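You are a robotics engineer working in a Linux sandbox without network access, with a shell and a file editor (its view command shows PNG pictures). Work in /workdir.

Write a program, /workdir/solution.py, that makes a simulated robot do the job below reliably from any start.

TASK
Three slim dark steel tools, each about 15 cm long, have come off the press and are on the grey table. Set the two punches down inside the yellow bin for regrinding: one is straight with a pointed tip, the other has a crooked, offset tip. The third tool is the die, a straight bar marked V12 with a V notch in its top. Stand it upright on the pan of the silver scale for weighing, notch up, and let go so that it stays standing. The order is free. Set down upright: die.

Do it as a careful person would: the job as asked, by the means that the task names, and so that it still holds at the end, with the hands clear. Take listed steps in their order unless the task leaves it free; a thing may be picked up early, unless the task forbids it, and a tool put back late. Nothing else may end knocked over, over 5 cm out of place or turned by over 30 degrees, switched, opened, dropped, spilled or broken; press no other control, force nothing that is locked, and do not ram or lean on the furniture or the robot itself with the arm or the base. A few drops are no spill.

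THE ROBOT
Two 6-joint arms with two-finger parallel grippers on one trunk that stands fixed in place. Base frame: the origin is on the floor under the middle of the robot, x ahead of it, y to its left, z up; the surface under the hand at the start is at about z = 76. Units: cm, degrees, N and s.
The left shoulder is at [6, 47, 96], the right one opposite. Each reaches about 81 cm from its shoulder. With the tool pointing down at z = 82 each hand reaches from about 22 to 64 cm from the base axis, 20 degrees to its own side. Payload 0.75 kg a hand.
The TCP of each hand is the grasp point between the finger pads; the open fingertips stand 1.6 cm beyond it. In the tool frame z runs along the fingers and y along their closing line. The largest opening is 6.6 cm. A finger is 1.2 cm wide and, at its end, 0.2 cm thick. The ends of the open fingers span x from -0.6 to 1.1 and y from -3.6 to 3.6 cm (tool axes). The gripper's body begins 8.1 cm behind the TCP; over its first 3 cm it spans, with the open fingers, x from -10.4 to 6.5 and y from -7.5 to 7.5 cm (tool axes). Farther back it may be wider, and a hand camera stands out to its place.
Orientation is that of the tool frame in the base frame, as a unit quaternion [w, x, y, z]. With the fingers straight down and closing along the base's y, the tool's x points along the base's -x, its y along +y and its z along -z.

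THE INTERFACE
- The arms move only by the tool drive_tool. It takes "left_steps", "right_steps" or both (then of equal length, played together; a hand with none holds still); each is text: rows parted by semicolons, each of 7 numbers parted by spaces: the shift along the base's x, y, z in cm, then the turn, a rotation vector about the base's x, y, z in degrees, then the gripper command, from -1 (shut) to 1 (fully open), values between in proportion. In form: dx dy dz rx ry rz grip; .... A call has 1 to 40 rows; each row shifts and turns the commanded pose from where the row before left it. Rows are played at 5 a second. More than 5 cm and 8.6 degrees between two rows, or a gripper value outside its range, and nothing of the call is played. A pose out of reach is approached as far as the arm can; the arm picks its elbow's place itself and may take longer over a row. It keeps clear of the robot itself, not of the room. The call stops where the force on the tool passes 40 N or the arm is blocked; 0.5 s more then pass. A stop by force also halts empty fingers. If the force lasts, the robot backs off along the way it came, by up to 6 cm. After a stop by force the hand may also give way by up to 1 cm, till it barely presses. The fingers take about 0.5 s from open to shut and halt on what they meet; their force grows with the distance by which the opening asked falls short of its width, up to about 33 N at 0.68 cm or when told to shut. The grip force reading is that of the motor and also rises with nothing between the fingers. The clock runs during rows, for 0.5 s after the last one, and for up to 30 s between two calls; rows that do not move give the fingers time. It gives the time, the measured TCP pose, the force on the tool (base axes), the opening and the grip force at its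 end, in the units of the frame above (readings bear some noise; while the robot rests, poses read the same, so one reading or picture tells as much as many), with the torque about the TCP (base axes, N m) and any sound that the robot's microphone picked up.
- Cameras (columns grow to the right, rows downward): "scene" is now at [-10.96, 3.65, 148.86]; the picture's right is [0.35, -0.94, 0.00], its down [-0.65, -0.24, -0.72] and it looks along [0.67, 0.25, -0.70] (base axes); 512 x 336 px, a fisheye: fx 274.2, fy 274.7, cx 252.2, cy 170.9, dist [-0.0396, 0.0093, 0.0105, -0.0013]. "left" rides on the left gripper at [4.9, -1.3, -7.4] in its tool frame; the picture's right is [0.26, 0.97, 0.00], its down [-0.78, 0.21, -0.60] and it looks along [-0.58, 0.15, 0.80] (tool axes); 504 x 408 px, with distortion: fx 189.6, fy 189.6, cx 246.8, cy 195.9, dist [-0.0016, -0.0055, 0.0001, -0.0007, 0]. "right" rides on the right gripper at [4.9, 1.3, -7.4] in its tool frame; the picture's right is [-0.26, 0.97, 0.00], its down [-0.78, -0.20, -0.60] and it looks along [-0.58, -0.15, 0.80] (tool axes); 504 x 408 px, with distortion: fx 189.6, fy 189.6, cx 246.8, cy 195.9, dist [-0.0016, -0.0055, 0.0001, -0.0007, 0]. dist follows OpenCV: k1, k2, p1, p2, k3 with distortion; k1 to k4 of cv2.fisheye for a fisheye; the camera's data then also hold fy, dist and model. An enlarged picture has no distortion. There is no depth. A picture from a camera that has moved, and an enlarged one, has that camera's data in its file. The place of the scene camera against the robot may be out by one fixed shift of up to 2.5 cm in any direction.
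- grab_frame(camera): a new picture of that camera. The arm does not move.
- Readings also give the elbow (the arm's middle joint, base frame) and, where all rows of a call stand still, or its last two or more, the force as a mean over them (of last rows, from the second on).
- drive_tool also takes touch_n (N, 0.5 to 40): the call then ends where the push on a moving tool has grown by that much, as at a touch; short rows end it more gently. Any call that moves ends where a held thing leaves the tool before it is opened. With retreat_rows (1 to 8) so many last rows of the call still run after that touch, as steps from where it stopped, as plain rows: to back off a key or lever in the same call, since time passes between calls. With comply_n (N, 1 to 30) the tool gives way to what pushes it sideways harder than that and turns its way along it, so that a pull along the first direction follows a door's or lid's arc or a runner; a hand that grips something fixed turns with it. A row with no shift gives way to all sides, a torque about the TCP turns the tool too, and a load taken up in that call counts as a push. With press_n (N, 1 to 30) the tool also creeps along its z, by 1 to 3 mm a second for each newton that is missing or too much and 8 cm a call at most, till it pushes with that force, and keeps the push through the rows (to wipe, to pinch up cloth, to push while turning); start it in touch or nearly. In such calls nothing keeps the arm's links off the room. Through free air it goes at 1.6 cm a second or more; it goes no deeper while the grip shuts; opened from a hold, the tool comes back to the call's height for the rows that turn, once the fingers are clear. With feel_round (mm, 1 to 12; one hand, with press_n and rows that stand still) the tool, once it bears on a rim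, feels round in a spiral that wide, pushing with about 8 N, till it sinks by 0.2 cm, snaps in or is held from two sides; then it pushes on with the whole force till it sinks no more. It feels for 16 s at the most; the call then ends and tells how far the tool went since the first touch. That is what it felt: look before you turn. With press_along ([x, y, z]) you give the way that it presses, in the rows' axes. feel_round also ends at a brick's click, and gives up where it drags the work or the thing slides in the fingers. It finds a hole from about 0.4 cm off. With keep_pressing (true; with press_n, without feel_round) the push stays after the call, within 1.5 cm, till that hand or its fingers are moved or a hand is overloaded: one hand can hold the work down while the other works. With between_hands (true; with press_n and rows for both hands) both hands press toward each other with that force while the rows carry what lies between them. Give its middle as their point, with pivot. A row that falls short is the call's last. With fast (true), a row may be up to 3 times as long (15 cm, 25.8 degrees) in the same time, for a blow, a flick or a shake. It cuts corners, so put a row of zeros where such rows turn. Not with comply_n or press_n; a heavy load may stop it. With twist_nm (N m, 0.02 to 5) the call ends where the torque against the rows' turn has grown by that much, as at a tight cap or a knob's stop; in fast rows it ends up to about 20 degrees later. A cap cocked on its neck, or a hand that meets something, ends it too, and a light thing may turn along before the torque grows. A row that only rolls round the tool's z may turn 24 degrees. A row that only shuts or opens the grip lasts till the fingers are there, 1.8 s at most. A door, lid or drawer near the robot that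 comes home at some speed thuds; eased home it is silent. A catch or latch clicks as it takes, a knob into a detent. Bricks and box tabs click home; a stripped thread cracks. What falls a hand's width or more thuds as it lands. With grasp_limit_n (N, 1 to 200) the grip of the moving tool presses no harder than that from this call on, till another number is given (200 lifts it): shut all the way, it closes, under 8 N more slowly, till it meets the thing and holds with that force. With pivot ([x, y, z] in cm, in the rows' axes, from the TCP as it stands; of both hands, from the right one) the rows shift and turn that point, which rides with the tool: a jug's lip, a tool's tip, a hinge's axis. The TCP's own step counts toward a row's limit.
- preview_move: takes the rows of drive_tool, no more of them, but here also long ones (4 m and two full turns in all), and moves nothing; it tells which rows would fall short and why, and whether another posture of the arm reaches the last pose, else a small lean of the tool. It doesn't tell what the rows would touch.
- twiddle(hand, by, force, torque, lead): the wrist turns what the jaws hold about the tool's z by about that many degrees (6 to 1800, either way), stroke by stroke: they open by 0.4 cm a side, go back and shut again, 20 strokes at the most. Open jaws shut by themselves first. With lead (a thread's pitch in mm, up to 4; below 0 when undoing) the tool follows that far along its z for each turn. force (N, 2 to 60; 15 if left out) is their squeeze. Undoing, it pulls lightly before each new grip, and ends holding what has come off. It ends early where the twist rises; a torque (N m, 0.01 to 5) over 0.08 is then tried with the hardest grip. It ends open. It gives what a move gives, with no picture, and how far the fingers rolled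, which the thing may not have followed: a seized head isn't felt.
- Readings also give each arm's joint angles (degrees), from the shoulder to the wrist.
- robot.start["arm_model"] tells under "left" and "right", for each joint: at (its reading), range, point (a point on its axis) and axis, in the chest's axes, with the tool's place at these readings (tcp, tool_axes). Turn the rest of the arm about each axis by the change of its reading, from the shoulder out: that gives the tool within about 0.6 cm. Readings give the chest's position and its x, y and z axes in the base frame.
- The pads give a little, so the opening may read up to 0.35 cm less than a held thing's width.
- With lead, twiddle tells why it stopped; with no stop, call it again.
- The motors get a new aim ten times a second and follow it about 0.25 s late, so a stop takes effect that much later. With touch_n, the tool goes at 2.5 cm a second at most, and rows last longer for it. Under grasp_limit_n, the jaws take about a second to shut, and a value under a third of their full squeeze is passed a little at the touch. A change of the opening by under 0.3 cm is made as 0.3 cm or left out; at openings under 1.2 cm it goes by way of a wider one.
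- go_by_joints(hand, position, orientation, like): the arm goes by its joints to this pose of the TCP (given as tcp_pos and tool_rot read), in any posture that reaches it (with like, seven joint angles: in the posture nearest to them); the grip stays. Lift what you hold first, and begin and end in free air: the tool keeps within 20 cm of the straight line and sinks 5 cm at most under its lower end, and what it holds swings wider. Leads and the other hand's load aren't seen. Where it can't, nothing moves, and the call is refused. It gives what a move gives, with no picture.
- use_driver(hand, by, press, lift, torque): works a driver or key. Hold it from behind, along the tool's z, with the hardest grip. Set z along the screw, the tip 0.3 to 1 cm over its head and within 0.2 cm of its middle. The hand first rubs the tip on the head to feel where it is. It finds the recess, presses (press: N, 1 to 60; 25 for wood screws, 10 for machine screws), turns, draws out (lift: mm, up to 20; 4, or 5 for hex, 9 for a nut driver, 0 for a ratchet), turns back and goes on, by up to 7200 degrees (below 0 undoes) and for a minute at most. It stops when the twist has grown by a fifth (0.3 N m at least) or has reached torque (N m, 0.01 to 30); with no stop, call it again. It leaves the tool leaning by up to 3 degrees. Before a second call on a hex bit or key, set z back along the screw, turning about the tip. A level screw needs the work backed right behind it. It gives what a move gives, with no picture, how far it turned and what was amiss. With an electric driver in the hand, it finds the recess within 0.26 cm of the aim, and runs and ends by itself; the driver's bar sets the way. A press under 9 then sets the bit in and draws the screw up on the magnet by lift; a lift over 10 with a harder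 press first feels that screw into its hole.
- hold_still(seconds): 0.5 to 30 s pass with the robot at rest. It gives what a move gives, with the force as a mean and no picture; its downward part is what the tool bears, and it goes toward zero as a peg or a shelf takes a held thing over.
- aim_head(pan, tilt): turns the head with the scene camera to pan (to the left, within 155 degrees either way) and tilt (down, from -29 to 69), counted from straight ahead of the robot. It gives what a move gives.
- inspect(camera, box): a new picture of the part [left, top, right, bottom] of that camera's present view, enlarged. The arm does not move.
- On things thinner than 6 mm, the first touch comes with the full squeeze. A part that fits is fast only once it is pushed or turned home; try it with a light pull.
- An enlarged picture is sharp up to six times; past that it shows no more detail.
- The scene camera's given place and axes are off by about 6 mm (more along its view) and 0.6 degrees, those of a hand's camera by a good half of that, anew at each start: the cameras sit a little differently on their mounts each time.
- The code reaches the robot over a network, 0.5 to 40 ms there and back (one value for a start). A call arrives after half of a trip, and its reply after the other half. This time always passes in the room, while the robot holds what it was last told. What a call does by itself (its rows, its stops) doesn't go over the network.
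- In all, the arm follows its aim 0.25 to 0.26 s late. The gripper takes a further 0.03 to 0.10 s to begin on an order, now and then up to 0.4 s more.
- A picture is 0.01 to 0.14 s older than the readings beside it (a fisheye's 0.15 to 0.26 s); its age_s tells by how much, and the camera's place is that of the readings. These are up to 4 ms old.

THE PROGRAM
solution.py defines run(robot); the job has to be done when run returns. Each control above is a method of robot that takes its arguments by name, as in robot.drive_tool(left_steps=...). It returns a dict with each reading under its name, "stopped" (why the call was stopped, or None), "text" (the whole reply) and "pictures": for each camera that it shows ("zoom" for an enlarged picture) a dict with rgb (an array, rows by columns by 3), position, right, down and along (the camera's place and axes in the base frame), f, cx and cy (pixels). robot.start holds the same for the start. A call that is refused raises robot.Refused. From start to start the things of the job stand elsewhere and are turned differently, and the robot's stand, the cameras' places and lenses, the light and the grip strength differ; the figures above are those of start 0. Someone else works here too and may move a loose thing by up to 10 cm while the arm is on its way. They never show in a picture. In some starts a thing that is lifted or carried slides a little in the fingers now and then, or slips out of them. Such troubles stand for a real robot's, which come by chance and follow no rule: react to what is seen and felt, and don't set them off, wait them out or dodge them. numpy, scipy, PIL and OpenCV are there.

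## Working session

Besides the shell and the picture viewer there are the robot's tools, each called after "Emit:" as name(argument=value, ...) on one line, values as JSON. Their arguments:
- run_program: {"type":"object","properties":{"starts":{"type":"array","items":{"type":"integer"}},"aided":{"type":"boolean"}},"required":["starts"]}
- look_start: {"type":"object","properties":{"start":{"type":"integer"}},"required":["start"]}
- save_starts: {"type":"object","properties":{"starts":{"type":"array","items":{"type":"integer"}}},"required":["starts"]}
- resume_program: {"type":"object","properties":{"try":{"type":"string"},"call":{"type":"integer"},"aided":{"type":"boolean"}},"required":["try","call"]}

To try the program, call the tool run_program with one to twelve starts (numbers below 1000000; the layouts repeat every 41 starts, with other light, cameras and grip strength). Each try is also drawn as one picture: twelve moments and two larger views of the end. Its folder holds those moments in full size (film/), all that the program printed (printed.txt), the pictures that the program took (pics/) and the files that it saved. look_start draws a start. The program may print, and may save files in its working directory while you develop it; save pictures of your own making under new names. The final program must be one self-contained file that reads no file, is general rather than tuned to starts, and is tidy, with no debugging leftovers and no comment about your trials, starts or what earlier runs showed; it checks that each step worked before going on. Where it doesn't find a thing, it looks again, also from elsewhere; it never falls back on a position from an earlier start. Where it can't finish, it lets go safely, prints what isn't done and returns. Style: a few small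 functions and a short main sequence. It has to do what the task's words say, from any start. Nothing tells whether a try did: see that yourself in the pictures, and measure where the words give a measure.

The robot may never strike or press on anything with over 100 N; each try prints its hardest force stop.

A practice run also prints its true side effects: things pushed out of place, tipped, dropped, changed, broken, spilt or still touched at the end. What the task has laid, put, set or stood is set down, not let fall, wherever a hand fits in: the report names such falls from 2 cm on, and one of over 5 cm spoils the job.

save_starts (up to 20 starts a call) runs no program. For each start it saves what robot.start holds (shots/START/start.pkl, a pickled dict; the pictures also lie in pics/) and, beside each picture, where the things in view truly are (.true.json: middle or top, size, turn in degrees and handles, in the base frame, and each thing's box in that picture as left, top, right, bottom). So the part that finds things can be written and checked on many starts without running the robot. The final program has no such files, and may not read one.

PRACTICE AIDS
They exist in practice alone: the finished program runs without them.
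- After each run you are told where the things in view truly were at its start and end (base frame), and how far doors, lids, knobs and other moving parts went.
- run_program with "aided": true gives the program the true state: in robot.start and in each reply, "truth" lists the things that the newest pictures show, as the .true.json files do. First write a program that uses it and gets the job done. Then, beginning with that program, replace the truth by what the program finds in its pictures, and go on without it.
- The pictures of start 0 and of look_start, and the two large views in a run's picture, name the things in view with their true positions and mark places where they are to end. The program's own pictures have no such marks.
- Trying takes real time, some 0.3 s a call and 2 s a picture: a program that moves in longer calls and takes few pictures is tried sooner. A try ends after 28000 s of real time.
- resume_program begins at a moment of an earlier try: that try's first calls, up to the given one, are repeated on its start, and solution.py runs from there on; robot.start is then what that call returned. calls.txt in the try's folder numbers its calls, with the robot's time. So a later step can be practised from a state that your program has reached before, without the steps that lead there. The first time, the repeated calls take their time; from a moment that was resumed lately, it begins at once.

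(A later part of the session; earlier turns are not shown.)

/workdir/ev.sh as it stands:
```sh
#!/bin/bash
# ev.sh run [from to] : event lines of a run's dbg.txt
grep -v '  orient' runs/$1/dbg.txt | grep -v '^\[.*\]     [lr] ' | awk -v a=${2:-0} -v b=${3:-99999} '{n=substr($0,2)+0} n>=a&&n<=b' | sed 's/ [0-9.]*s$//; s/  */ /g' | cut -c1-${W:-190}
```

```bash
cd /workdir; W=210 ./ev.sh 025_start111 2>&1 | tail -n +1 | sed -n 1,200p | cut -c1-210 | tail -110
```

```text
[ 0 0.0] drops {}
[ 12 9.9] search_for True 0.79 bin at [35. 9.2 76. ] az -24 lean 90.0 low 76.00 | TRUE None yaw None tilt None low 0
[ 13 9.9] search_for True 0.83 scale at [ 63.2 -14.8 76. ] az 0 lean 90.0 low 77.30 | TRUE None yaw None tilt None low 0
[ 27 9.9] search_for True 0.87 die at [ 45.3 -11.7 83.5] az 77 lean 0.0 low 76.00 ax [-0. 0.] | TRUE None yaw None tilt None low 0
[ 29 9.9] search_for True 0.68 straight punch at [36.3 31.4 76.7] az 90 lean 90.0 low 76.00 | TRUE None yaw None tilt None low 0
[ 31 9.9] search_for True 0.72 offset punch at [ 32. -14.1 76.7] az -89 lean 90.0 low 76.00 | TRUE None yaw None tilt None low 0
[ 31 9.9] >> pick right die 
[ 38 43.2] look_at True 0.81 [0.81, 0.82] die at [ 45.6 -11.7 83.5] az 76 lean 0.0 low 76.00 ax [-0. 0.] | TRUE None yaw None tilt None low 0 [ 0.1 -0. -0.2 0.2 1.5 0.1]
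[ 44 47.4] look_at True 0.83 [0.83, 0.78] die at [ 45.4 -11.6 83.5] az 75 lean 0.0 low 75.99 ax [-0. 0.] | TRUE None yaw None tilt None low 0 [ 0. -0. -0.2 0.2 1.6 0.2]
[ 48 55.1] >> stand_on_pan right
[ 48 55.1] >> swing_plumb right
[ 48 55.1] >> carry_to_pan right left
[ 59 68.2] look_at_load 0.83 0.80 [0.77, 0.69, 0.62] die at [ 66.4 -15.6 91.4] az 13 lean 5.1 low 83.86 ax [-2.9 4.2] | TRUE None yaw None tilt None low 0 [-0.1 -0.3 -0.3 -0.1 0.6 -0.4] [ 0.1 0.3 -0.9 -0.3 1.1 
[ 65 73.5] look_at_load 0.87 0.85 [0.79, 0.75, 0.65] die at [ 65.6 -14.2 89. ] az 13 lean 0.4 low 81.47 ax [0.3 0.3] | TRUE None yaw None tilt None low 0 [-0.1 -0.3 -0.3 -0.2 1. -0. ] [ 0.1 0.3 -0.9 -0.5 1.1 1.
[ 71 77.8] look_at_load 0.87 0.84 [0.78, 0.74, 0.65] die at [ 65.7 -14.2 86.6] az 14 lean 0.3 low 79.11 ax [-0.3 0. ] | TRUE None yaw None tilt None low 0 [-0.1 -0.3 -0.3 -0.3 1.2 0.2] [ 0.1 0.3 -0.7 -0.3 1.2 1
[ 77 81.1] look_at_load 0.84 0.82 [0.75, 0.72, 0.62] die at [ 65.7 -14.1 85.5] az 14 lean 0.3 low 78.03 ax [-0.3 -0.1] | TRUE None yaw None tilt None low 0 [-0.3 -0.4 -0.4 -0.1 0.2 -0.1] [ 0.2 0.4 -0.8 -0.3 1.1
[ 78 83.8] >> let_go right 
[ 80 88.1] >> die_on_pan die
[ 96 95.7] search_for True 0.90 die at [ 66. -13.5 85.3] az -163 lean 0.0 low 77.80 ax [-0. 0.] | TRUE None yaw None tilt None low 0
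[ 96 95.7] >> pick left straight punch 
[103 116.1] look_at True 0.73 [0.73, 0.81] straight punch at [36.2 31.7 76.7] az 90 lean 90.0 low 76.00 | TRUE None yaw None tilt None low 0 [ 0. -0.1 0.3 1.1 1.8 0.7]
[108 119.6] look_at True 0.72 [0.72] straight punch at [38.9 26.8 76.7] az 87 lean 90.0 low 76.00 | TRUE None yaw None tilt None low 0 [ 0.1 -0. 0.2 0.6 2.1 0.2]
[108 119.6] !! TROUBLE the straight punch has been moved
[108 119.6] >> pick left straight punch 
[114 127.0] look_at True 0.69 [0.69, 0.66] straight punch at [39.1 26.8 76.7] az 88 lean 90.0 low 76.00 | TRUE None yaw None tilt None low 0 [-0.1 -0. 0.1 2. 1.1 0.7]
[119 130.2] look_at True 0.73 [0.73, 0.69] straight punch at [39.1 26.6 76.7] az 88 lean 90.0 low 76.00 | TRUE None yaw None tilt None low 0 [0. 0. 0.4 2.3 0.5 0.7]
[125 136.9] look_at True 0.68 [0.68, 0.57] straight punch at [38.9 26.5 76.7] az 88 lean 90.0 low 76.00 | TRUE None yaw None tilt None low 0 [0.1 0. 0.1 1.1 0. 0.4]
[127 141.8] >> lay_in_bin left
[134 160.9] look_at_load 0.72 0.69 [0.71, 0.49] straight punch at [36.1 9.3 98.8] az 165 lean 54.0 low 93.57 | TRUE None yaw None tilt None low 0 [ 0.1 0.2 -0.8 0.5 0.9 1.6]
[140 166.5] look_at_load 0.76 0.67 [0.68, 0.65] straight punch at [36.5 8.4 84.9] az 152 lean 53.5 low 79.62 | TRUE None yaw None tilt None low 0 [-0.1 0. -0.6 1. 0.6 1.1]
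[145 172.2] look_at_load 0.71 0.69 [0.65, 0.53] straight punch at [36. 8.2 80.3] az 154 lean 68.5 low 76.71 | TRUE None yaw None tilt None low 0 [-0.1 0. -0.4 0.7 0. 0.6]
[145 172.2] >> let_go left 
[148 179.1] >> punch_in_bin straight punch
[154 190.2] look_in_bin 30.25 shown 0.98
[154 190.2] >> pick left offset punch 
[161 211.9] look_at True 0.72 [0.72, 0.77] offset punch at [ 31.4 -14.1 76.7] az -90 lean 90.0 low 76.00 | TRUE None yaw None tilt None low 0 [ 0.2 -0.1 -0.5 1.5 1.6 0.8]
[166 215.9] look_at True 0.77 [0.77, 0.73] offset punch at [ 31.5 -14.1 76.8] az -90 lean 90.0 low 76.00 | TRUE None yaw None tilt None low 0 [ 0.2 -0.1 -0.6 1.7 0.8 1.1]
[170 226.1] !! TROUBLE the left hand does not get down
[170 226.1] >> pick left offset punch 
[176 242.3] look_at True 0.76 [0.76, 0.79] offset punch at [ 31.4 -13.9 76.8] az -90 lean 90.0 low 76.00 | TRUE None yaw None tilt None low 0 [ 0.1 -0.1 -0.5 2. 1.3 1.3]
[182 247.3] look_at True 0.77 [0.77, 0.74] offset punch at [ 31.5 -14. 76.8] az -90 lean 90.0 low 76.00 | TRUE None yaw None tilt None low 0 [ 0.2 -0. -0.6 1.7 0.8 1.1]
[188 254.4] look_at True 0.73 [0.73, 0.72] offset punch at [ 31.5 -14.1 76.8] az -90 lean 90.0 low 76.00 | TRUE None yaw None tilt None low 0 [ 0.1 -0.1 -0.7 1.4 -2.5 1.5]
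[190 259.3] >> lay_in_bin left
[191 262.5] !! TROUBLE the offset punch left the fingers
[191 262.5] >> punch_in_bin offset punch
[196 271.1] look_in_bin 28.75 shown 1.00
[212 281.4] search_for True 0.74 offset punch at [38.9 -8.7 76.7] az -91 lean 90.0 low 76.00 | TRUE None yaw None tilt None low 0
[212 281.4] >> pick right offset punch 
[219 312.8] look_at True 0.67 [0.67, 0.79] offset punch at [39. -8.1 76.7] az -92 lean 90.0 low 76.00 | TRUE None yaw None tilt None low 0 [ 0. -0.1 -0.4 -0.4 0.4 -1. ]
[224 316.1] look_at True 0.68 [0.68, 0.78] offset punch at [38.7 -8. 76.7] az -92 lean 90.0 low 76.00 | TRUE None yaw None tilt None low 0 [ 0. 0. -0.2 -0.7 1.3 -0.5]
[230 322.8] look_at True 0.70 [0.7, 0.72] offset punch at [38.6 -8. 76.7] az -92 lean 90.0 low 76.00 | TRUE None yaw None tilt None low 0 [-0. 0. -0.2 -0.5 1.8 -0.4]
[232 327.8] >> lay_in_bin right
[239 339.0] look_at_load 0.58 0.54 [0.58, 0.0] offset punch at [ 37.7 8.2 103.4] az 171 lean 58.4 low 99.08 | TRUE None yaw None tilt None low 0 [ 0. 0.2 -0.4 -1. 0.5 -0.9]
[247 349.3] look_at_load 0.34 0.31 [0.35, 0.25] offset punch at [36.5 9.3 83.3] az -178 lean 77.1 low 80.86 | TRUE None yaw None tilt None low 0 [-0.2 0. -0.2 -0.9 0.6 -1.2]
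[252 355.4] look_at_load 0.43 0.41 [0.34, 0.37] offset punch at [38.2 8.9 81.6] az -179 lean 84.7 low 80.08 | TRUE None yaw None tilt None low 0 [-0.1 -0.1 -0.4 -1.7 0.7 -2.8]
[252 355.4] !! TROUBLE the offset punch is not down in the bin
[252 355.4] >> lay_in_bin right
[259 364.8] look_at_load 0.50 0.50 [0.47, 0.17] offset punch at [33.3 6.8 98.7] az 164 lean 68.9 low 95.26 | TRUE None yaw None tilt None low 0 [ 0.2 0.1 -0.5 -1.2 0.8 -1.5]
[267 372.5] look_at_load 0.53 0.53 [0.45, 0.27] offset punch at [31.8 3.5 82.8] az 156 lean 73.2 low 79.87 | TRUE None yaw None tilt None low 0 [-0.1 0. -0.2 -0.7 0.1 -1.3]
[272 378.6] look_at_load 0.51 0.46 [0.42, 0.27] offset punch at [32.1 2.5 80.8] az 157 lean 75.9 low 78.19 | TRUE None yaw None tilt None low 0 [-0. -0. -0.2 -0.4 -0.3 -1.1]
[272 378.6] >> let_go right 
[275 385.6] >> punch_in_bin offset punch
[282 403.8] look_in_bin 62.25 shown 1.00
[282 403.8] >> die_on_pan die
[298 415.1] search_for True 0.80 die at [ 65.8 -13.9 85.3] az -165 lean 0.0 low 77.80 ax [-0. 0.] | TRUE None yaw None tilt None low 0
[298 415.1] cpu 140.356691714
```

```bash
cd /workdir; awk '{n=substr($0,2)+0} n>=160&&n<=283' runs/025_start111/dbg.txt | sed 's/  */ /g' | cut -c1-230
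```

```text
[160 211.9] orient 0.70 0.56 0.00 0.53 head [ 0.1 -1. 0.9 0.2 -0.1 -0. ] [-0. 0.1 -0.2 1.5 1.6 0.5]
[161 211.9] look_at True 0.72 [0.72, 0.77] offset punch at [ 31.4 -14.1 76.7] az -90 lean 90.0 low 76.00 | TRUE None yaw None tilt None low 0 [ 0.2 -0.1 -0.5 1.5 1.6 0.8] 1.5s
[162 215.9] l 9 d [-0.6 -0.1 -9. 0.8 -1.6 1.9] at [ 30.9 -10.2 83.1] q [ 66. 17. 43. -38.] F [ 1. -3. 5.] w 5.41 0.0 
[165 215.9] orient 0.65 0.82 0.00 0.36 head [ 0.3 -0.9 1.7 0. 0.2 0. ] [-0.2 0. -0.2 1. 1.6 0.7]
[166 215.9] look_at True 0.77 [0.77, 0.73] offset punch at [ 31.5 -14.1 76.8] az -90 lean 90.0 low 76.00 | TRUE None yaw None tilt None low 0 [ 0.2 -0.1 -0.6 1.7 0.8 1.1] 1.3s
[167 218.7] l 4 d [-0. -0.1 -2.4 -0.5 0.6 -0.5] at [ 30.7 -10.2 80.8] q [ 67. 19. 40. -40.] F [ 1. -2. 6.] w 5.41 0.0 
[168 220.0] l 20 d [ 0. 0. -2.9 0. 0. 0. ] at [ 30.5 -10. 80.1] q [ 67. 19. 40. -41.] F [-1. 1. -2.] w 5.41 0.1 STOP stopped in row 4 (left hand): the force on the tool changed by as much as was asked; the c 
[169 223.4] l 15 d [ 0. 0. -2.2 0. 0. 0. ] at [ 30.5 -10.1 79.5] q [ 67. 20. 39. -42.] F [-3. 3. -1.] w 5.41 0.0 STOP stopped in row 14 (left hand): the force on the tool changed by as much as was asked; the 
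[170 226.1] l 11 d [ 0. 0. -1.6 0. 0. 0. ] at [ 30.6 -10.1 79. ] q [ 66. 20. 39. -42.] F [-6. 12. 5.] w 5.41 0.0 
[170 226.1] !! TROUBLE the left hand does not get down
[170 226.1] >> pick left offset punch 
[171 240.8] l 3 d [0. 0. 0. 0. 0. 0.] at [ 30.6 -10.1 78.7] q [ 66. 20. 39. -42.] F [-2. 4. 4.] w 5.41 0.1 
[172 242.3] l 5 d [ 0.2 -0.2 11.9 -4. -1.5 0.1] at [ 30.8 -10.1 87.8] q [ 66. 18. 46. -39.] F [ 0. -1. -9.] w 5.41 0.0 
[175 242.3] orient 0.67 0.75 0.00 0.40 head [-0.3 -0.6 1. 0. -0.2 0. ] [-0.1 -0. -0.1 1.6 1.7 0.7]
[176 242.3] look_at True 0.76 [0.76, 0.79] offset punch at [ 31.4 -13.9 76.8] az -90 lean 90.0 low 76.00 | TRUE None yaw None tilt None low 0 [ 0.1 -0.1 -0.5 2. 1.3 1.3] 1.5s
[177 245.5] l 5 d [ 0.1 -0.1 -4.4 1.1 -0.2 -0.2] at [ 31.2 -10.5 86.7] q [ 67. 19. 42. -40.] F [ 1. -2. 5.] w 5.41 0.1 
[178 247.3] l 6 d [-0.3 0.3 -2.9 2.1 1.1 -0.1] at [ 30.8 -10.1 83.6] q [ 67. 19. 42. -41.] F [-3. 7. 5.] w 5.41 0.1 
[181 247.3] orient 0.65 0.83 0.00 0.38 head [ 0.2 -0.4 1.7 -0.1 0.2 0. ] [-0.2 -0. -0.3 1.3 1.6 1.1]
[182 247.3] look_at True 0.77 [0.77, 0.74] offset punch at [ 31.5 -14. 76.8] az -90 lean 90.0 low 76.00 | TRUE None yaw None tilt None low 0 [ 0.2 -0. -0.6 1.7 0.8 1.1] 1.5s
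[183 250.3] l 4 d [ 0. -0.2 -2.8 0.7 0.6 0.1] at [ 30.7 -10.2 80.5] q [ 67. 20. 40. -42.] F [-8. 16. 4.] w 5.41 0.0 
[184 254.4] l 18 d [ 0. 0. -2.6 0. 0. 0. ] at [ 30.6 -10.1 78.2] q [ 66. 21. 39. -43.] F [-4. 6. -2.] w 5.41 0.1 STOP stopped in row 18 (left hand): the force on the tool changed by as much as was asked; the 
[187 254.4] orient 0.68 0.86 0.00 0.16 head [-0.8 -0.2 0.7 -0.3 -0.6 0. ] [ 0.1 -0. 0.7 -0.6 -5.9 1. ]
[188 254.4] look_at True 0.73 [0.73, 0.72] offset punch at [ 31.5 -14.1 76.8] az -90 lean 90.0 low 76.00 | TRUE None yaw None tilt None low 0 [ 0.1 -0.1 -0.7 1.4 -2.5 1.5] 1.3s
[189 257.2] l 3 d [0. 0. 0. 0. 0. 0.] at [ 30.7 -10. 78.2] q [ 66. 20. 39. -42.] F [-1. 0. 1.] w 2.77 33.0 
[190 259.3] l 8 d [0. 0. 5.5 0. 0. 0. ] at [30.2 -9.4 80.8] q [ 66. 18. 45. -39.] F [ 1. -1. -13.] w 2.77 33.2 
[190 259.3] >> lay_in_bin left
[191 262.5] l 34 d [ 2.7 19.5 20.8 18.4 15.9 65.4] at [ 30.6 -10.2 91.9] q [ 59. 16. 56. -35.] F [-10. 16. -4.] w 0.0 24.3 STOP stopped in row 7 (left hand): the held thing left the tool; the commanded pose is now the 
[191 262.5] !! TROUBLE the offset punch left the fingers
[191 262.5] >> punch_in_bin offset punch
[192 264.1] l 3 d [0. 0. 0. 0. 0. 0.] at [ 30.6 -10.2 91.9] q [ 59. 16. 56. -35.] F [-8. 14. -3.] w 6.6 0.0 
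[193 271.1] l 32 d [ 6.7 22.5 11.9 3.1 41.5 137.6] at [ 37.4 11.6 103.2] q [65. 3. 92. 98.] F [ 4. -4. -4.] w 6.6 0.0 
[196 271.1] orient 0.70 0.86 0.71 0.56 head [-0.6 -0.5 0.6 -0.4 -0.6 -0.1] [-0. 0.2 -0.9 0.6 0.8 1.4]
[196 271.1] look_in_bin 28.75 shown 1.00
[197 276.8] r 21 d [ 0.5 21.9 -0.4 -0.3 0.3 44.6] at [ 30.2 -25.2 105.9] q [98. 0. 88. -3.] F [-9. -9. -5.] w 6.6 0.0 
[198 281.4] l 20 d [ -7.3 13.2 3.7 -0.1 -2.5 -97.2] at [ 30.3 24.9 108.2] q [91. 4. 96. -6.] F [10. -9. 3.] w 6.6 0.1 
[212 281.4] orient 0.70 0.85 0.66 0.62 0.71 0.82 head [-0.2 -0.2 0.5 -0.2 -0.6 -0.1] [-0.2 0.2 -0.7 1.3 -0.4 1.9] [ 0. -0.3 0.5 -2.2 0.5 -0.7]
[212 281.4] search_for True 0.74 offset punch at [38.9 -8.7 76.7] az -91 lean 90.0 low 76.00 | TRUE None yaw None tilt None low 0 8.7s
[212 281.4] >> pick right offset punch 
[213 307.8] l 20 d [-0. 22. -1.4 0.3 -3.9 44.4] at [ 30.1 46.9 107.2] q [110. 1. 92. -3.] F [ 2. -1. -5.] w 6.6 0.0 
[214 309.2] r 3 d [0. 0. 0. 0. 0. 0.] at [ 30.4 -25. 106. ] q [98. 0. 88. -4.] F [-5. -4. -1.] w 5.41 0.0 
[215 312.8] r 15 d [ 9.4 13.2 -16.4 25.5 -9.1 44.3] at [ 39.6 -11.6 90.2] q [ 98. 32. 48. -72.] F [0. 1. 6.] w 5.41 0.0 
[218 312.8] orient 0.74 0.78 0.67 0.70 head [ 0.4 -0.2 0.6 0. -0.3 0. ] [-0.1 -0.1 -0.4 -0.4 -0.1 -1.4]
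[219 312.8] look_at True 0.67 [0.67, 0.79] offset punch at [39. -8.1 76.7] az -92 lean 90.0 low 76.00 | TRUE None yaw None tilt None low 0 [ 0. -0.1 -0.4 -0.4 0.4 -1. ] 1.2s
[220 316.1] r 7 d [ 0.3 0.2 -7. -1.5 -0.8 -0.9] at [ 39.9 -11.6 83. ] q [101. 36. 38. -78.] F [3. 1. 6.] w 5.41 0.0 
[223 316.1] orient 0.72 0.81 0.61 0.49 head [-0.2 0.5 0.6 -0.3 -0.5 0. ] [ 0.2 -0.2 -0.2 -0.6 1.5 0. ]
[224 316.1] look_at True 0.68 [0.68, 0.78] offset punch at [38.7 -8. 76.7] az -92 lean 90.0 low 76.00 | TRUE None yaw None tilt None low 0 [ 0. 0. -0.2 -0.7 1.3 -0.5] 1.2s
[225 318.8] r 4 d [-0.3 0.2 -2.8 -0.2 -1.2 -0.5] at [ 39.6 -11.2 80.3] q [102. 38. 33. -80.] F [3. 1. 4.] w 5.41 0.0 
[226 322.8] r 19 d [ 0. 0. -2.8 0. 0. 0. ] at [ 39.4 -11.3 78. ] q [103. 41. 31. -84.] F [-3. -0. -1.] w 5.41 1.2 STOP stopped in row 17 (right hand): the force on the tool changed by as much as was asked; the 
[229 322.8] orient 0.72 0.78 0.65 0.12 head [-0.2 0.7 0.7 -0.4 -0.3 0. ] [ 0. -0.1 -0.3 -0.1 1.4 -0. ]
[230 322.8] look_at True 0.70 [0.7, 0.72] offset punch at [38.6 -8. 76.7] az -92 lean 90.0 low 76.00 | TRUE None yaw None tilt None low 0 [-0. 0. -0.2 -0.5 1.8 -0.4] 1.2s
[231 325.6] r 3 d [0. 0. 0. 0. 0. 0.] at [ 39.4 -11.4 78. ] q [103. 40. 31. -83.] F [ 3. 3. -1.] w 1.75 32.9 
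[232 327.8] r 8 d [0. 0. 5.5 0. 0. 0. ] at [ 38.7 -12. 81.3] q [103. 34. 37. -75.] F [ 0. -0. -15.] w 1.75 32.7 
[232 327.8] >> lay_in_bin right
[233 337.2] r 40 d [ -5.9 16.6 19.9 9.4 10.6 -62.1] at [ 33.6 5. 102.9] q [ 65. -12. 58. 45.] F [ -8. -21. -10.] w 1.75 32.9 
[234 339.0] r 6 d [ 1.3 2.5 0. 4.2 -0.5 -21.4] at [ 35. 7.8 102.7] q [ 49. -24. 68. 72.] F [-10. -27. -12.] w 1.75 33.2 
[238 339.0] orient 0.78 0.00 0.68 0.65 head [ 0.4 -0.5 1. 0.2 0.3 -0.1] [-0.1 0.3 -0.4 -0.9 0.7 -1.1]
[239 339.0] look_at_load 0.58 0.54 [0.58, 0.0] offset punch at [ 37.7 8.2 103.4] az 171 lean 58.4 low 99.08 | TRUE None yaw None tilt None low 0 [ 0. 0.2 -0.4 -1. 0.5 -0.9] 1.7s
[240 346.4] r 23 d [ -1.5 -0.4 -20.2 8.7 34.2 11.9] at [33.5 7.4 84.4] q [67. 22. 48. 49.] F [ -8. -14. 10.] w 1.75 33.3 
[241 347.9] r 5 d [ 0.1 -0. -2.1 -0.9 1. 1.3] at [33.7 7.8 84.5] q [65. 23. 49. 48.] F [-16. -24. 23.] w 1.75 32.5 
[242 349.3] r 5 d [-0. -0.4 -2.1 -1.3 0.8 0.8] at [33.7 7.9 84.6] q [65. 24. 49. 48.] F [5. 7. 3.] w 1.75 33.2 STOP stopped in row 5 (right hand): the force on the tool passed its limit at 40 N (the reading 
[246 349.3] orient 0.78 0.64 0.30 0.00 head [ 0.7 -0.8 1. 0.2 0.1 0. ] [-0.1 0. -0.2 -0.9 1.1 -0.1]
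[247 349.3] look_at_load 0.34 0.31 [0.35, 0.25] offset punch at [36.5 9.3 83.3] az -178 lean 77.1 low 80.86 | TRUE None yaw None tilt None low 0 [-0.2 0. -0.2 -0.9 0.6 -1.2] 1.6s
[248 355.4] r 17 d [-0.8 -1.6 -5.9 -9.4 -4.2 -0.1] at [34.3 7.2 83.7] q [65. 12. 48. 56.] F [ -5. -14. 27.] w 1.75 33.0 
[251 355.4] orient 0.72 0.72 0.17 0.12 head [ 1.1 0.1 1.3 -0.4 -0. 0.2] [-0.1 -0.3 -0.4 -1.4 0.6 -2.9]
[252 355.4] look_at_load 0.43 0.41 [0.34, 0.37] offset punch at [38.2 8.9 81.6] az -179 lean 84.7 low 80.08 | TRUE None yaw None tilt None low 0 [-0.1 -0.1 -0.4 -1.7 0.7 -2.8] 1.6s
[252 355.4] !! TROUBLE the offset punch is not down in the bin
[252 355.4] >> lay_in_bin right
[253 362.4] r 20 d [ -4.4 -1.2 17.7 4.3 -0.9 -25.3] at [28.7 5.2 94.4] q [70. -6. 59. 97.] F [11. 24. -3.] w 1.75 33.0 
[254 364.8] r 9 d [ 1.2 0.8 7.1 5.7 -3.9 -1.3] at [ 29.9 6.4 100.6] q [63. -7. 62. 98.] F [ 1. 4. -10.] w 1.75 33.0 
[258 364.8] orient 0.78 0.00 0.65 0.00 head [ 0.7 -0.4 1.2 0.2 0.5 -0.1] [ 0.2 0.2 -0.5 -0.9 0.3 -1.6]
[259 364.8] look_at_load 0.50 0.50 [0.47, 0.17] offset punch at [33.3 6.8 98.7] az 164 lean 68.9 low 95.26 | TRUE None yaw None tilt None low 0 [ 0.2 0.1 -0.5 -1.2 0.8 -1.5] 1.8s
[260 369.7] r 10 d [ -1. -2.7 -16. -21. 1.5 -2.3] at [29. 3.3 88.6] q [ 69. -15. 65. 103.] F [ -4. -18. 2.] w 1.75 32.9 
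[261 371.8] r 8 d [-0.1 0.4 -3.6 -3. 1.5 -0.8] at [28.8 3.4 84.3] q [ 66. -15. 66. 103.] F [ -7. -21. -3.] w 1.75 33.3 
[262 372.5] r 1 d [ 0. 0.4 -0.2 0.1 0.1 0. ] at [28.8 3.8 84.1] q [ 64. -15. 67. 104.] F [ -7. -22. -3.] w 1.75 32.6 
[266 372.5] orient 0.67 0.83 0.11 0.00 head [-0.1 -0.8 1.1 0.1 -0.1 -0. ] [ 0. 0. -0.1 -0.8 0.5 -1.3]
[267 372.5] look_at_load 0.53 0.53 [0.45, 0.27] offset punch at [31.8 3.5 82.8] az 156 lean 73.2 low 79.87 | TRUE None yaw None tilt None low 0 [-0.1 0. -0.2 -0.7 0.1 -1.3] 1.8s
[268 378.6] r 16 d [ 0.4 -1.9 -5.4 -5.9 0.3 2.3] at [28.9 2.9 82.2] q [ 66. -17. 66. 102.] F [-1. 10. 32.] w 1.75 33.3 
[271 378.6] orient 0.66 0.85 0.11 0.00 head [-0.2 -0.6 1.6 -0.1 0.2 0. ] [-0. -0. -0.2 -0.3 0.1 -1.1]
[272 378.6] look_at_load 0.51 0.46 [0.42, 0.27] offset punch at [32.1 2.5 80.8] az 157 lean 75.9 low 78.19 | TRUE None yaw None tilt None low 0 [-0. -0. -0.2 -0.4 -0.3 -1.1] 1.5s
[272 378.6] >> let_go right 
[273 382.1] r 3 d [0. 0. 0. 0. 0. 0.] at [28.9 3. 82.3] q [ 66. -16. 66. 101.] F [-0. -1. -0.] w 3.56 0.0 
[274 383.5] r 4 d [ 0. -0.1 3.9 -0. 0. -0.8] at [29. 2.2 82.4] q [ 69. -17. 64. 102.] F [ 1. 4. -3.] w 3.53 0.0 
[275 385.6] r 7 d [ 0. 0. 18.8 10.6 -5. -0. ] at [29.3 2.3 99.5] q [ 62. -17. 76. 99.] F [ 1. 5. -5.] w 3.56 0.0 
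[275 385.6] >> punch_in_bin offset punch
[276 394.2] r 40 d [ 0.7 -49.3 6.7 -16.3 8.5 27.4] at [ 30.1 -47. 108.8] q [106. 4. 97. -3.] F [4. 0. 0.] w 3.56 0.0 
[277 395.4] l 3 d [0. 0. 0. 0. 0. 0.] at [ 30.2 47. 107.4] q [110. 1. 92. -3.] F [-0. 0. 0.] w 6.6 0.0 
[278 403.8] l 39 d [ 4.1 -38.3 -3.5 -1.9 5.9 61.1] at [ 34.3 8.7 103.8] q [ 65. 4. 90. 111.] F [-12. 17. -8.] w 6.6 0.1 
[282 403.8] orient 0.66 0.82 0.71 0.63 head [-0.1 -0.5 1. -0.4 -0. 0. ] [ 0.1 0. -0.9 1. 1.3 1.4]
[282 403.8] look_in_bin 62.25 shown 1.00
[282 403.8] >> die_on_pan die
[283 409.7] r 21 d [ 0. 22. -2.6 -1.5 -3.4 45.5] at [ 29.9 -25.4 106.4] q [97. 1. 90. -4.] F [-8. -8. -5.] w 3.56 0.2 
```

View /workdir/runs/025_start111/film.png

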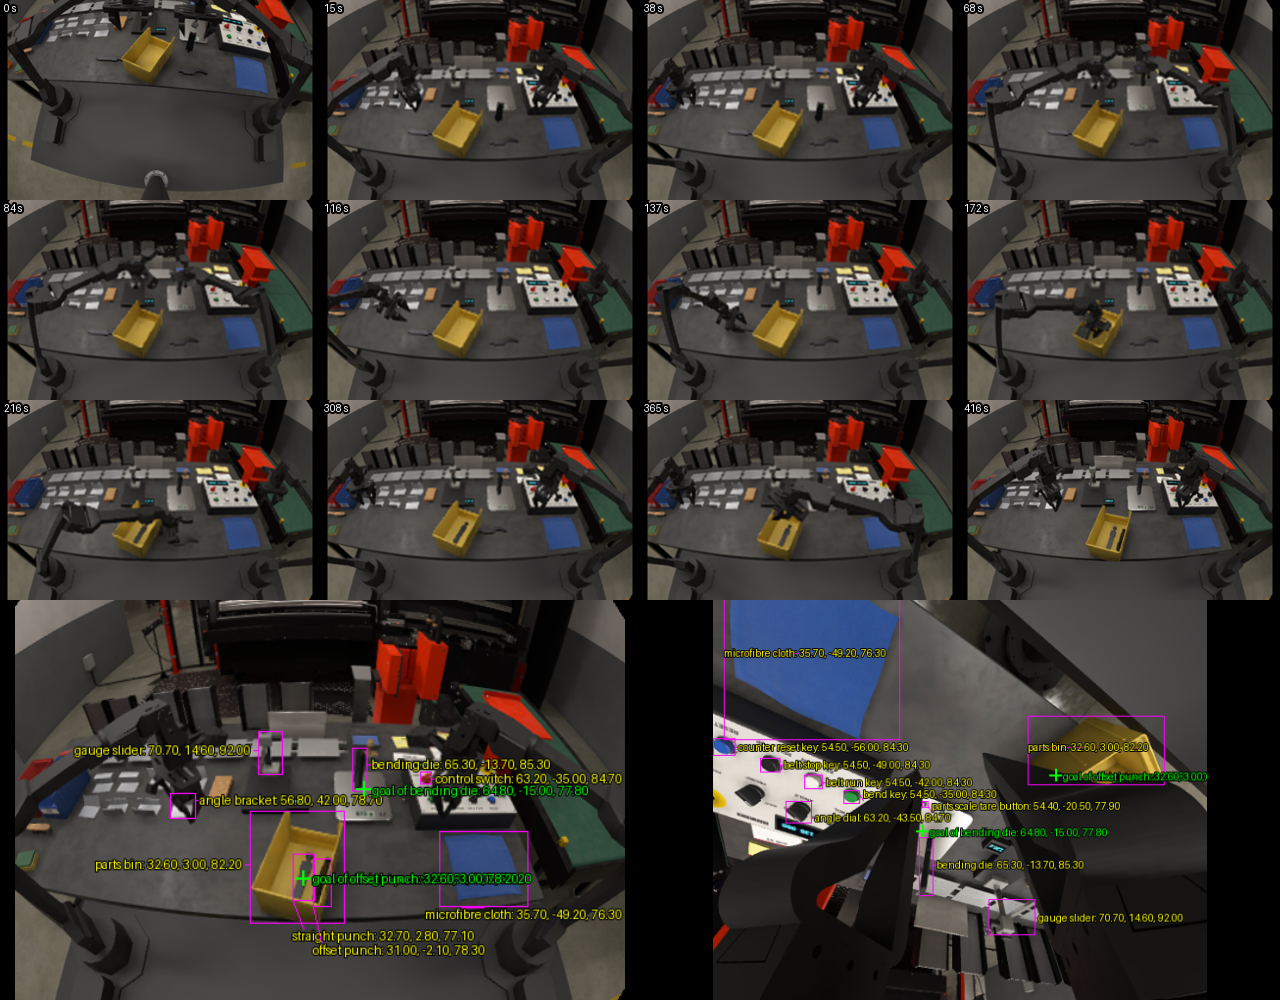

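```bash
cd /workdir; python3 -c "
import cv2,numpy as np
ims=[cv2.imread('runs/025_start111/o%s.jpg'%n) for n in ['239_look_at_load','247_look_at_load','252_look_at_load']]
W=max(i.shape[1] for i in ims)
cv2.imwrite('v/a.jpg',np.vstack([np.pad(i,((0,0),(0,W-i.shape[1]),(0,0))) for i in ims]))
ims=[cv2.imread('runs/025_start111/o%s.jpg'%n) for n in ['259_look_at_load','267_look_at_load','272_look_at_load']]
cv2.imwrite('v/b.jpg',np.vstack([np.pad(i,((0,0),(0,W-i.shape[1]),(0,0))) for i in ims]))
"; ls runs/025_start111/film runs/025_start111/pics | head -40 | tr '\n' ' '
```

```text
runs/025_start111/film: 00_0s.png 01_15s.png 02_38s.png 03_68s.png 04_84s.png 05_116s.png 06_137s.png 07_172s.png 08_216s.png 09_308s.png 10_365s.png 11_416s.png  runs/025_start111/pics: 000_left.json 000_left.png 000_right.json 000_right.png 000_scene.json 000_scene.png 002_scene.json 002_scene.png 006_zoom.json 006_zoom.png 007_zoom.json 007_zoom.png 008_zoom.json 008_zoom.png 009_zoom.json 009_zoom.png 010_zoom.json 010_zoom.png 011_zoom.json 011_zoom.png 012_zoom.json 012_zoom.png 013_zoom.json 013_zoom.png 014_zoom.json 
```

View /workdir/v/a.jpg

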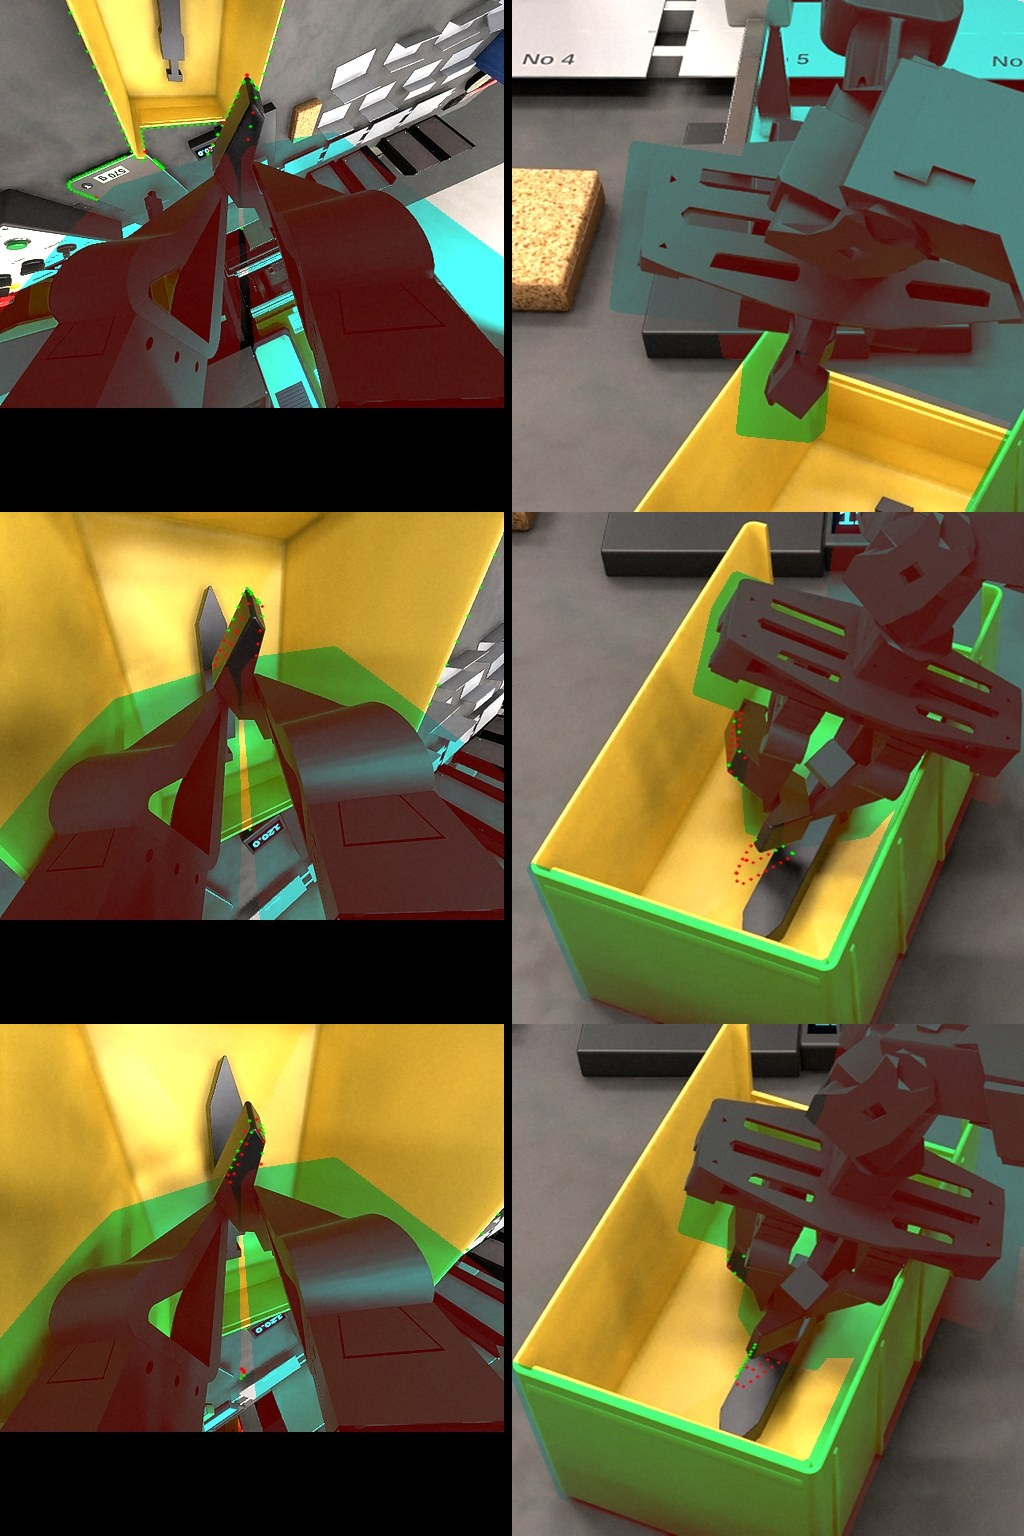

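View /workdir/v/b.jpg

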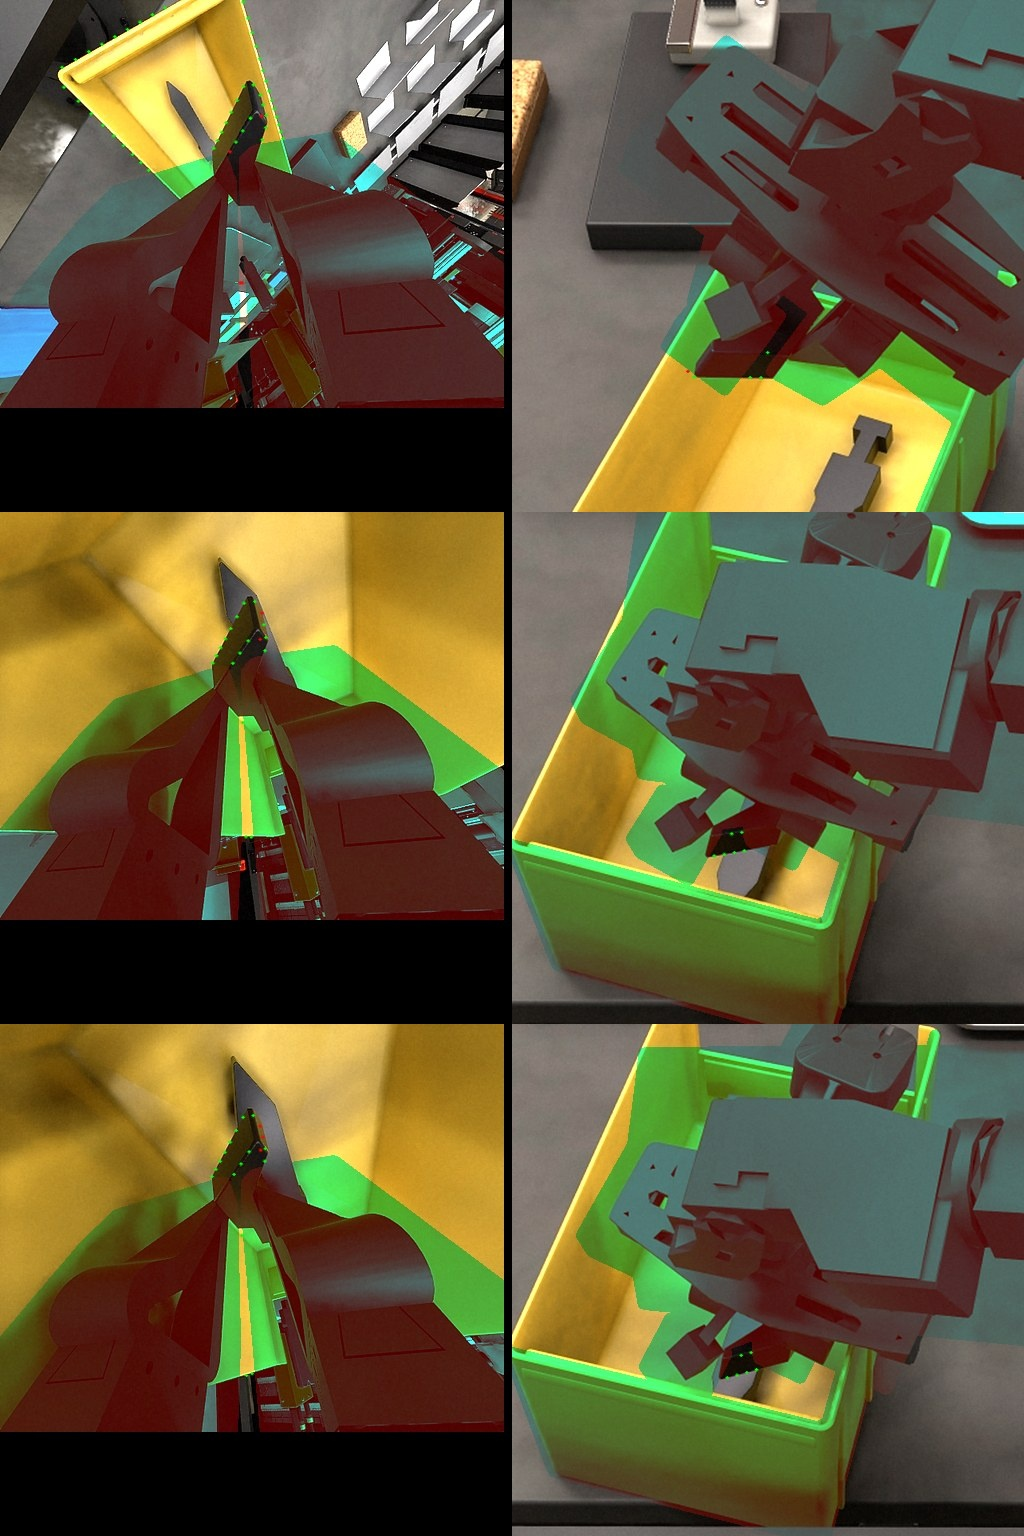

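```bash
cd /workdir; cat rep.py; cat t35.py; cat src/p2_shapes.py | head -120; cat mk.sh
```

```text
from dev import *
def dec(o): return dict(o,pictures={n:dict(p,rgb=cv2.imdecode(p['rgb'],1) if p['rgb'].ndim<3 else p['rgb']) for n,p in o['pictures'].items()})
class Stub:
    """serves recorded pictures between calls first..last, nearest box first"""
    def __init__(s,L): s.L=L; s.start=L[0][2]; s.span=(1,len(L))
    def aim_head(s,**k): pass
    def grab_frame(s,**k): return dec([o for n,_,o in s.L if n=='grab_frame'][0])
    def inspect(s,camera,box):
        c=[(np.abs(np.subtract(k['box'],box)).sum(),i) for i,(n,k,o) in enumerate(s.L) if n=='inspect' and k['camera']==camera and s.span[0]<=i<=s.span[1]]
        if not c: c=[(-i,i) for i,(n,k,o) in enumerate(s.L) if n=='inspect' and k['camera']==camera and i<=s.span[1]]
        return dec(s.L[min(c)[1]][2])
def truth_at(L,n):
    T={}
    for _,_,o in L[:n+1]:
        for t in o.get('truth') or []: T[t['name']]=t
    return T
def at_call(L,n,last):
    c=Cell(Stub(L)); c.robot.span=(n+1,last)
    for a in c.arms: a.reply=L[n][2]
    return c
def restore(L,k):
    c=Cell(Stub(L)); c.robot.span=(k['first'],k['last']); c.head.pose=k['head']
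    N={t.name:t for t in (*c.landmarks,c.die,*c.punches)}
    for n,(p,d) in k['things'].items(): N[n].pose=N[n].expected=p; N[n].doubt=d
    for a in c.arms:
        a.reply,a.error,a.bias,l,a.opening=k['arms'][a.side]; a.load=N[l] if l else None; N[a.side]=a
    return c,[N[x] for x in k['args']]
def looks(run): return pickle.load(open(f'/workdir/runs/{run}/looks.pkl','rb'))
import dev
from rep import *
import sys
run=sys.argv[1]; L=load(run)
for k in looks(run):
    if k['name']!='look_at_load' or k['last'] not in map(int,sys.argv[2:]): continue
    for d in (1.5,0.35,0.15):
        dev.LOOSE=(d,d,d,8,8,8)
        c,a=restore(L,k); t=a[0].load; before=apply(inverse(a[0].held),PAD); low=t.corners[:,2].min(); s=c.look_at_load(*a)
        print(k['last'],d,'score %.2f low %.1f -> %.1f'%(s,low,t.corners[:,2].min()),'pad in thing',before.round(1),apply(inverse(a[0].held),PAD).round(1))


# ---------------------------------------------------------------- shapes

class Shape:
    """Flat faces with points along their edges. `look` is 'dark', 'bright' or 'yellow' against the table."""

    def __init__(self, faces, look, spacing):
        self.faces = [np.array(face, float) for face in faces]
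        self.look = look
        self.normals = np.array([unit(np.cross(f, np.roll(f, -1, 0)).sum(0)) for f in self.faces])
        self.middles = np.array([face.mean(0) for face in self.faces])
        self.corners = np.unique(np.vstack(self.faces), axis=0)
        edges = {tuple(sorted((tuple(a), tuple(b)))) for f in self.faces for a, b in zip(f, np.roll(f, -1, 0))}
        points, tangents = [], []
        for a, b in np.array(sorted(edges)):
            count = round(norm(b - a) / spacing)
            points += [a + (b - a) * (i + 0.5) / count for i in range(count)]
            tangents += [unit(b - a)] * count
        self.points, self.tangents = np.array(points), np.array(tangents)


def prism(outline, low, high):
    """The faces of a counter-clockwise outline drawn out along z; the two caps come last."""
    sides = [[(*a, low), (*b, low), (*b, high), (*a, high)] for a, b in zip(outline, outline[1:] + outline[:1])]
    return sides + [[(*p, low) for p in outline[::-1]], [(*p, high) for p in outline]]


def mirrored(half):
    return [(x, -y) for x, y in half] + [(x, y) for x, y in half[::-1] if y]


def rounded_rectangle(half_length, half_width, radius):
    return [(np.sign(np.cos(mid)) * (half_length - radius) + radius * np.cos(mid + arc),
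             np.sign(np.sin(mid)) * (half_width - radius) + radius * np.sin(mid + arc))
            for mid in np.radians([45, 135, 225, 315]) for arc in np.radians([-45, -15, 15, 45])]


def bin_faces():
    """A stacking bin with its low front at +x; each wall is seen from both sides."""
    (x, y), cut = BIN_HALF, 0.35
    rim = [(x, y - 1.2), (x, y - cut), (x - cut, y), (cut - x, y), (-x, y - cut)]
    rim += [(a, -b) for a, b in rim[::-1]]
    foot = [(a - 0.2 * np.sign(a), b - 0.2 * np.sign(b), 0) for a, b in rim]
    faces = [[foot[i], foot[i + 1], (*rim[i + 1], BIN_HEIGHT), (*rim[i], BIN_HEIGHT)] for i in range(len(rim) - 1)]
    faces += [[foot[-1], foot[0], (*rim[0], BIN_FRONT), (*rim[-1], BIN_FRONT)], foot[::-1]]
    return faces + [face[::-1] for face in faces]


def on_edge(a, b):
    """The stance of a tool that rests on the line from a to b of its outline."""
    rolled = pose(turn=[90, 0, 0]) @ pose(turn=-bearing(np.subtract(b, a)) * UP)
    return pose(-apply(rolled, [*a, 0])[2] * UP) @ rolled


BIN_HALF, BIN_HEIGHT, BIN_FRONT, BIN_FLOOR = np.array([11.75, 7.5]), 12.5, 6.5, 0.4
SCALE_HALF, PAN_HEIGHT, HALF_THICK = np.array([11, 8.5]), 1.8, 0.75
# The tools' x runs from the tang to the tip or the notch, their z through the thickness.
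STRAIGHT = Shape(prism(mirrored([(-7.8, 1), (-6.85, 1), (-6.85, .5), (-5, .5), (-5, 1.4), (-2.4, 1.4), (-2.05, 1.1),
                                 (5.4, 1.1), (7.8, 0)]), -HALF_THICK, HALF_THICK), 'dark', 0.5)
OFFSET = Shape(prism([(-7.5, -1.2), (-7.1, -1.2), (-7.1, -1), (-5.25, -1), (-5.25, -1.9), (-.25, -1.9), (1.95, .1),
                      (4.55, .1), (7, -.85), (7.5, -.55), (4.75, 1.9), (.55, 1.9), (0, .9), (-5.25, .9), (-5.25, 0),
                      (-7.1, 0), (-7.1, .2), (-7.5, .2)], -HALF_THICK, HALF_THICK), 'dark', 0.5)
DIE = Shape(prism(mirrored([(-7.5, .65), (-5.5, .65), (-5.5, 2), (-2.5, 2), (-1.5, 1.7), (7.5, 1.7), (7.5, .6),
                            (6.9, 0)]), -HALF_THICK, HALF_THICK), 'dark', 0.5)
SCALE = Shape(prism(rounded_rectangle(*SCALE_HALF, 2.0), PAN_HEIGHT - 0.5, PAN_HEIGHT), 'bright', 0.7)
BIN = Shape(bin_faces(), 'yellow', 1.0)

FLAT, FLIPPED = pose([0, 0, HALF_THICK]), pose([0, 0, HALF_THICK], [180, 0, 0])
UPRIGHT = pose([0, 0, 7.5], [0, -90, 0])
STRAIGHT_STANCES = FLAT, on_edge((-2.4, -1.4), (5.4, -1.1))
OFFSET_STANCES = FLAT, FLIPPED, on_edge((.55, 1.9), (-5.25, .9)), on_edge((-5.25, -1.9), (-.25, -1.9))
DIE_STANCES = UPRIGHT, FLAT, on_edge((-2.5, -2), (7.5, -1.7))
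#!/bin/bash
# mk.sh exp.py : experiment on top of src p1..p3 ; mk.sh dev : whole program with logging ; mk.sh final
cd /workdir
case $1 in
 final) cat src/p*.py > solution.py;;
 dev) cat src/p*.py devwrap.py > solution.py; [ -n "$2" ] && echo "_TEST=$2" >> solution.py;;
 *) cat src/p[123]*.py exp_common.py $1 devwrap.py > solution.py;;
esac
python3 -c "import ast;ast.parse(open('solution.py').read())"
```

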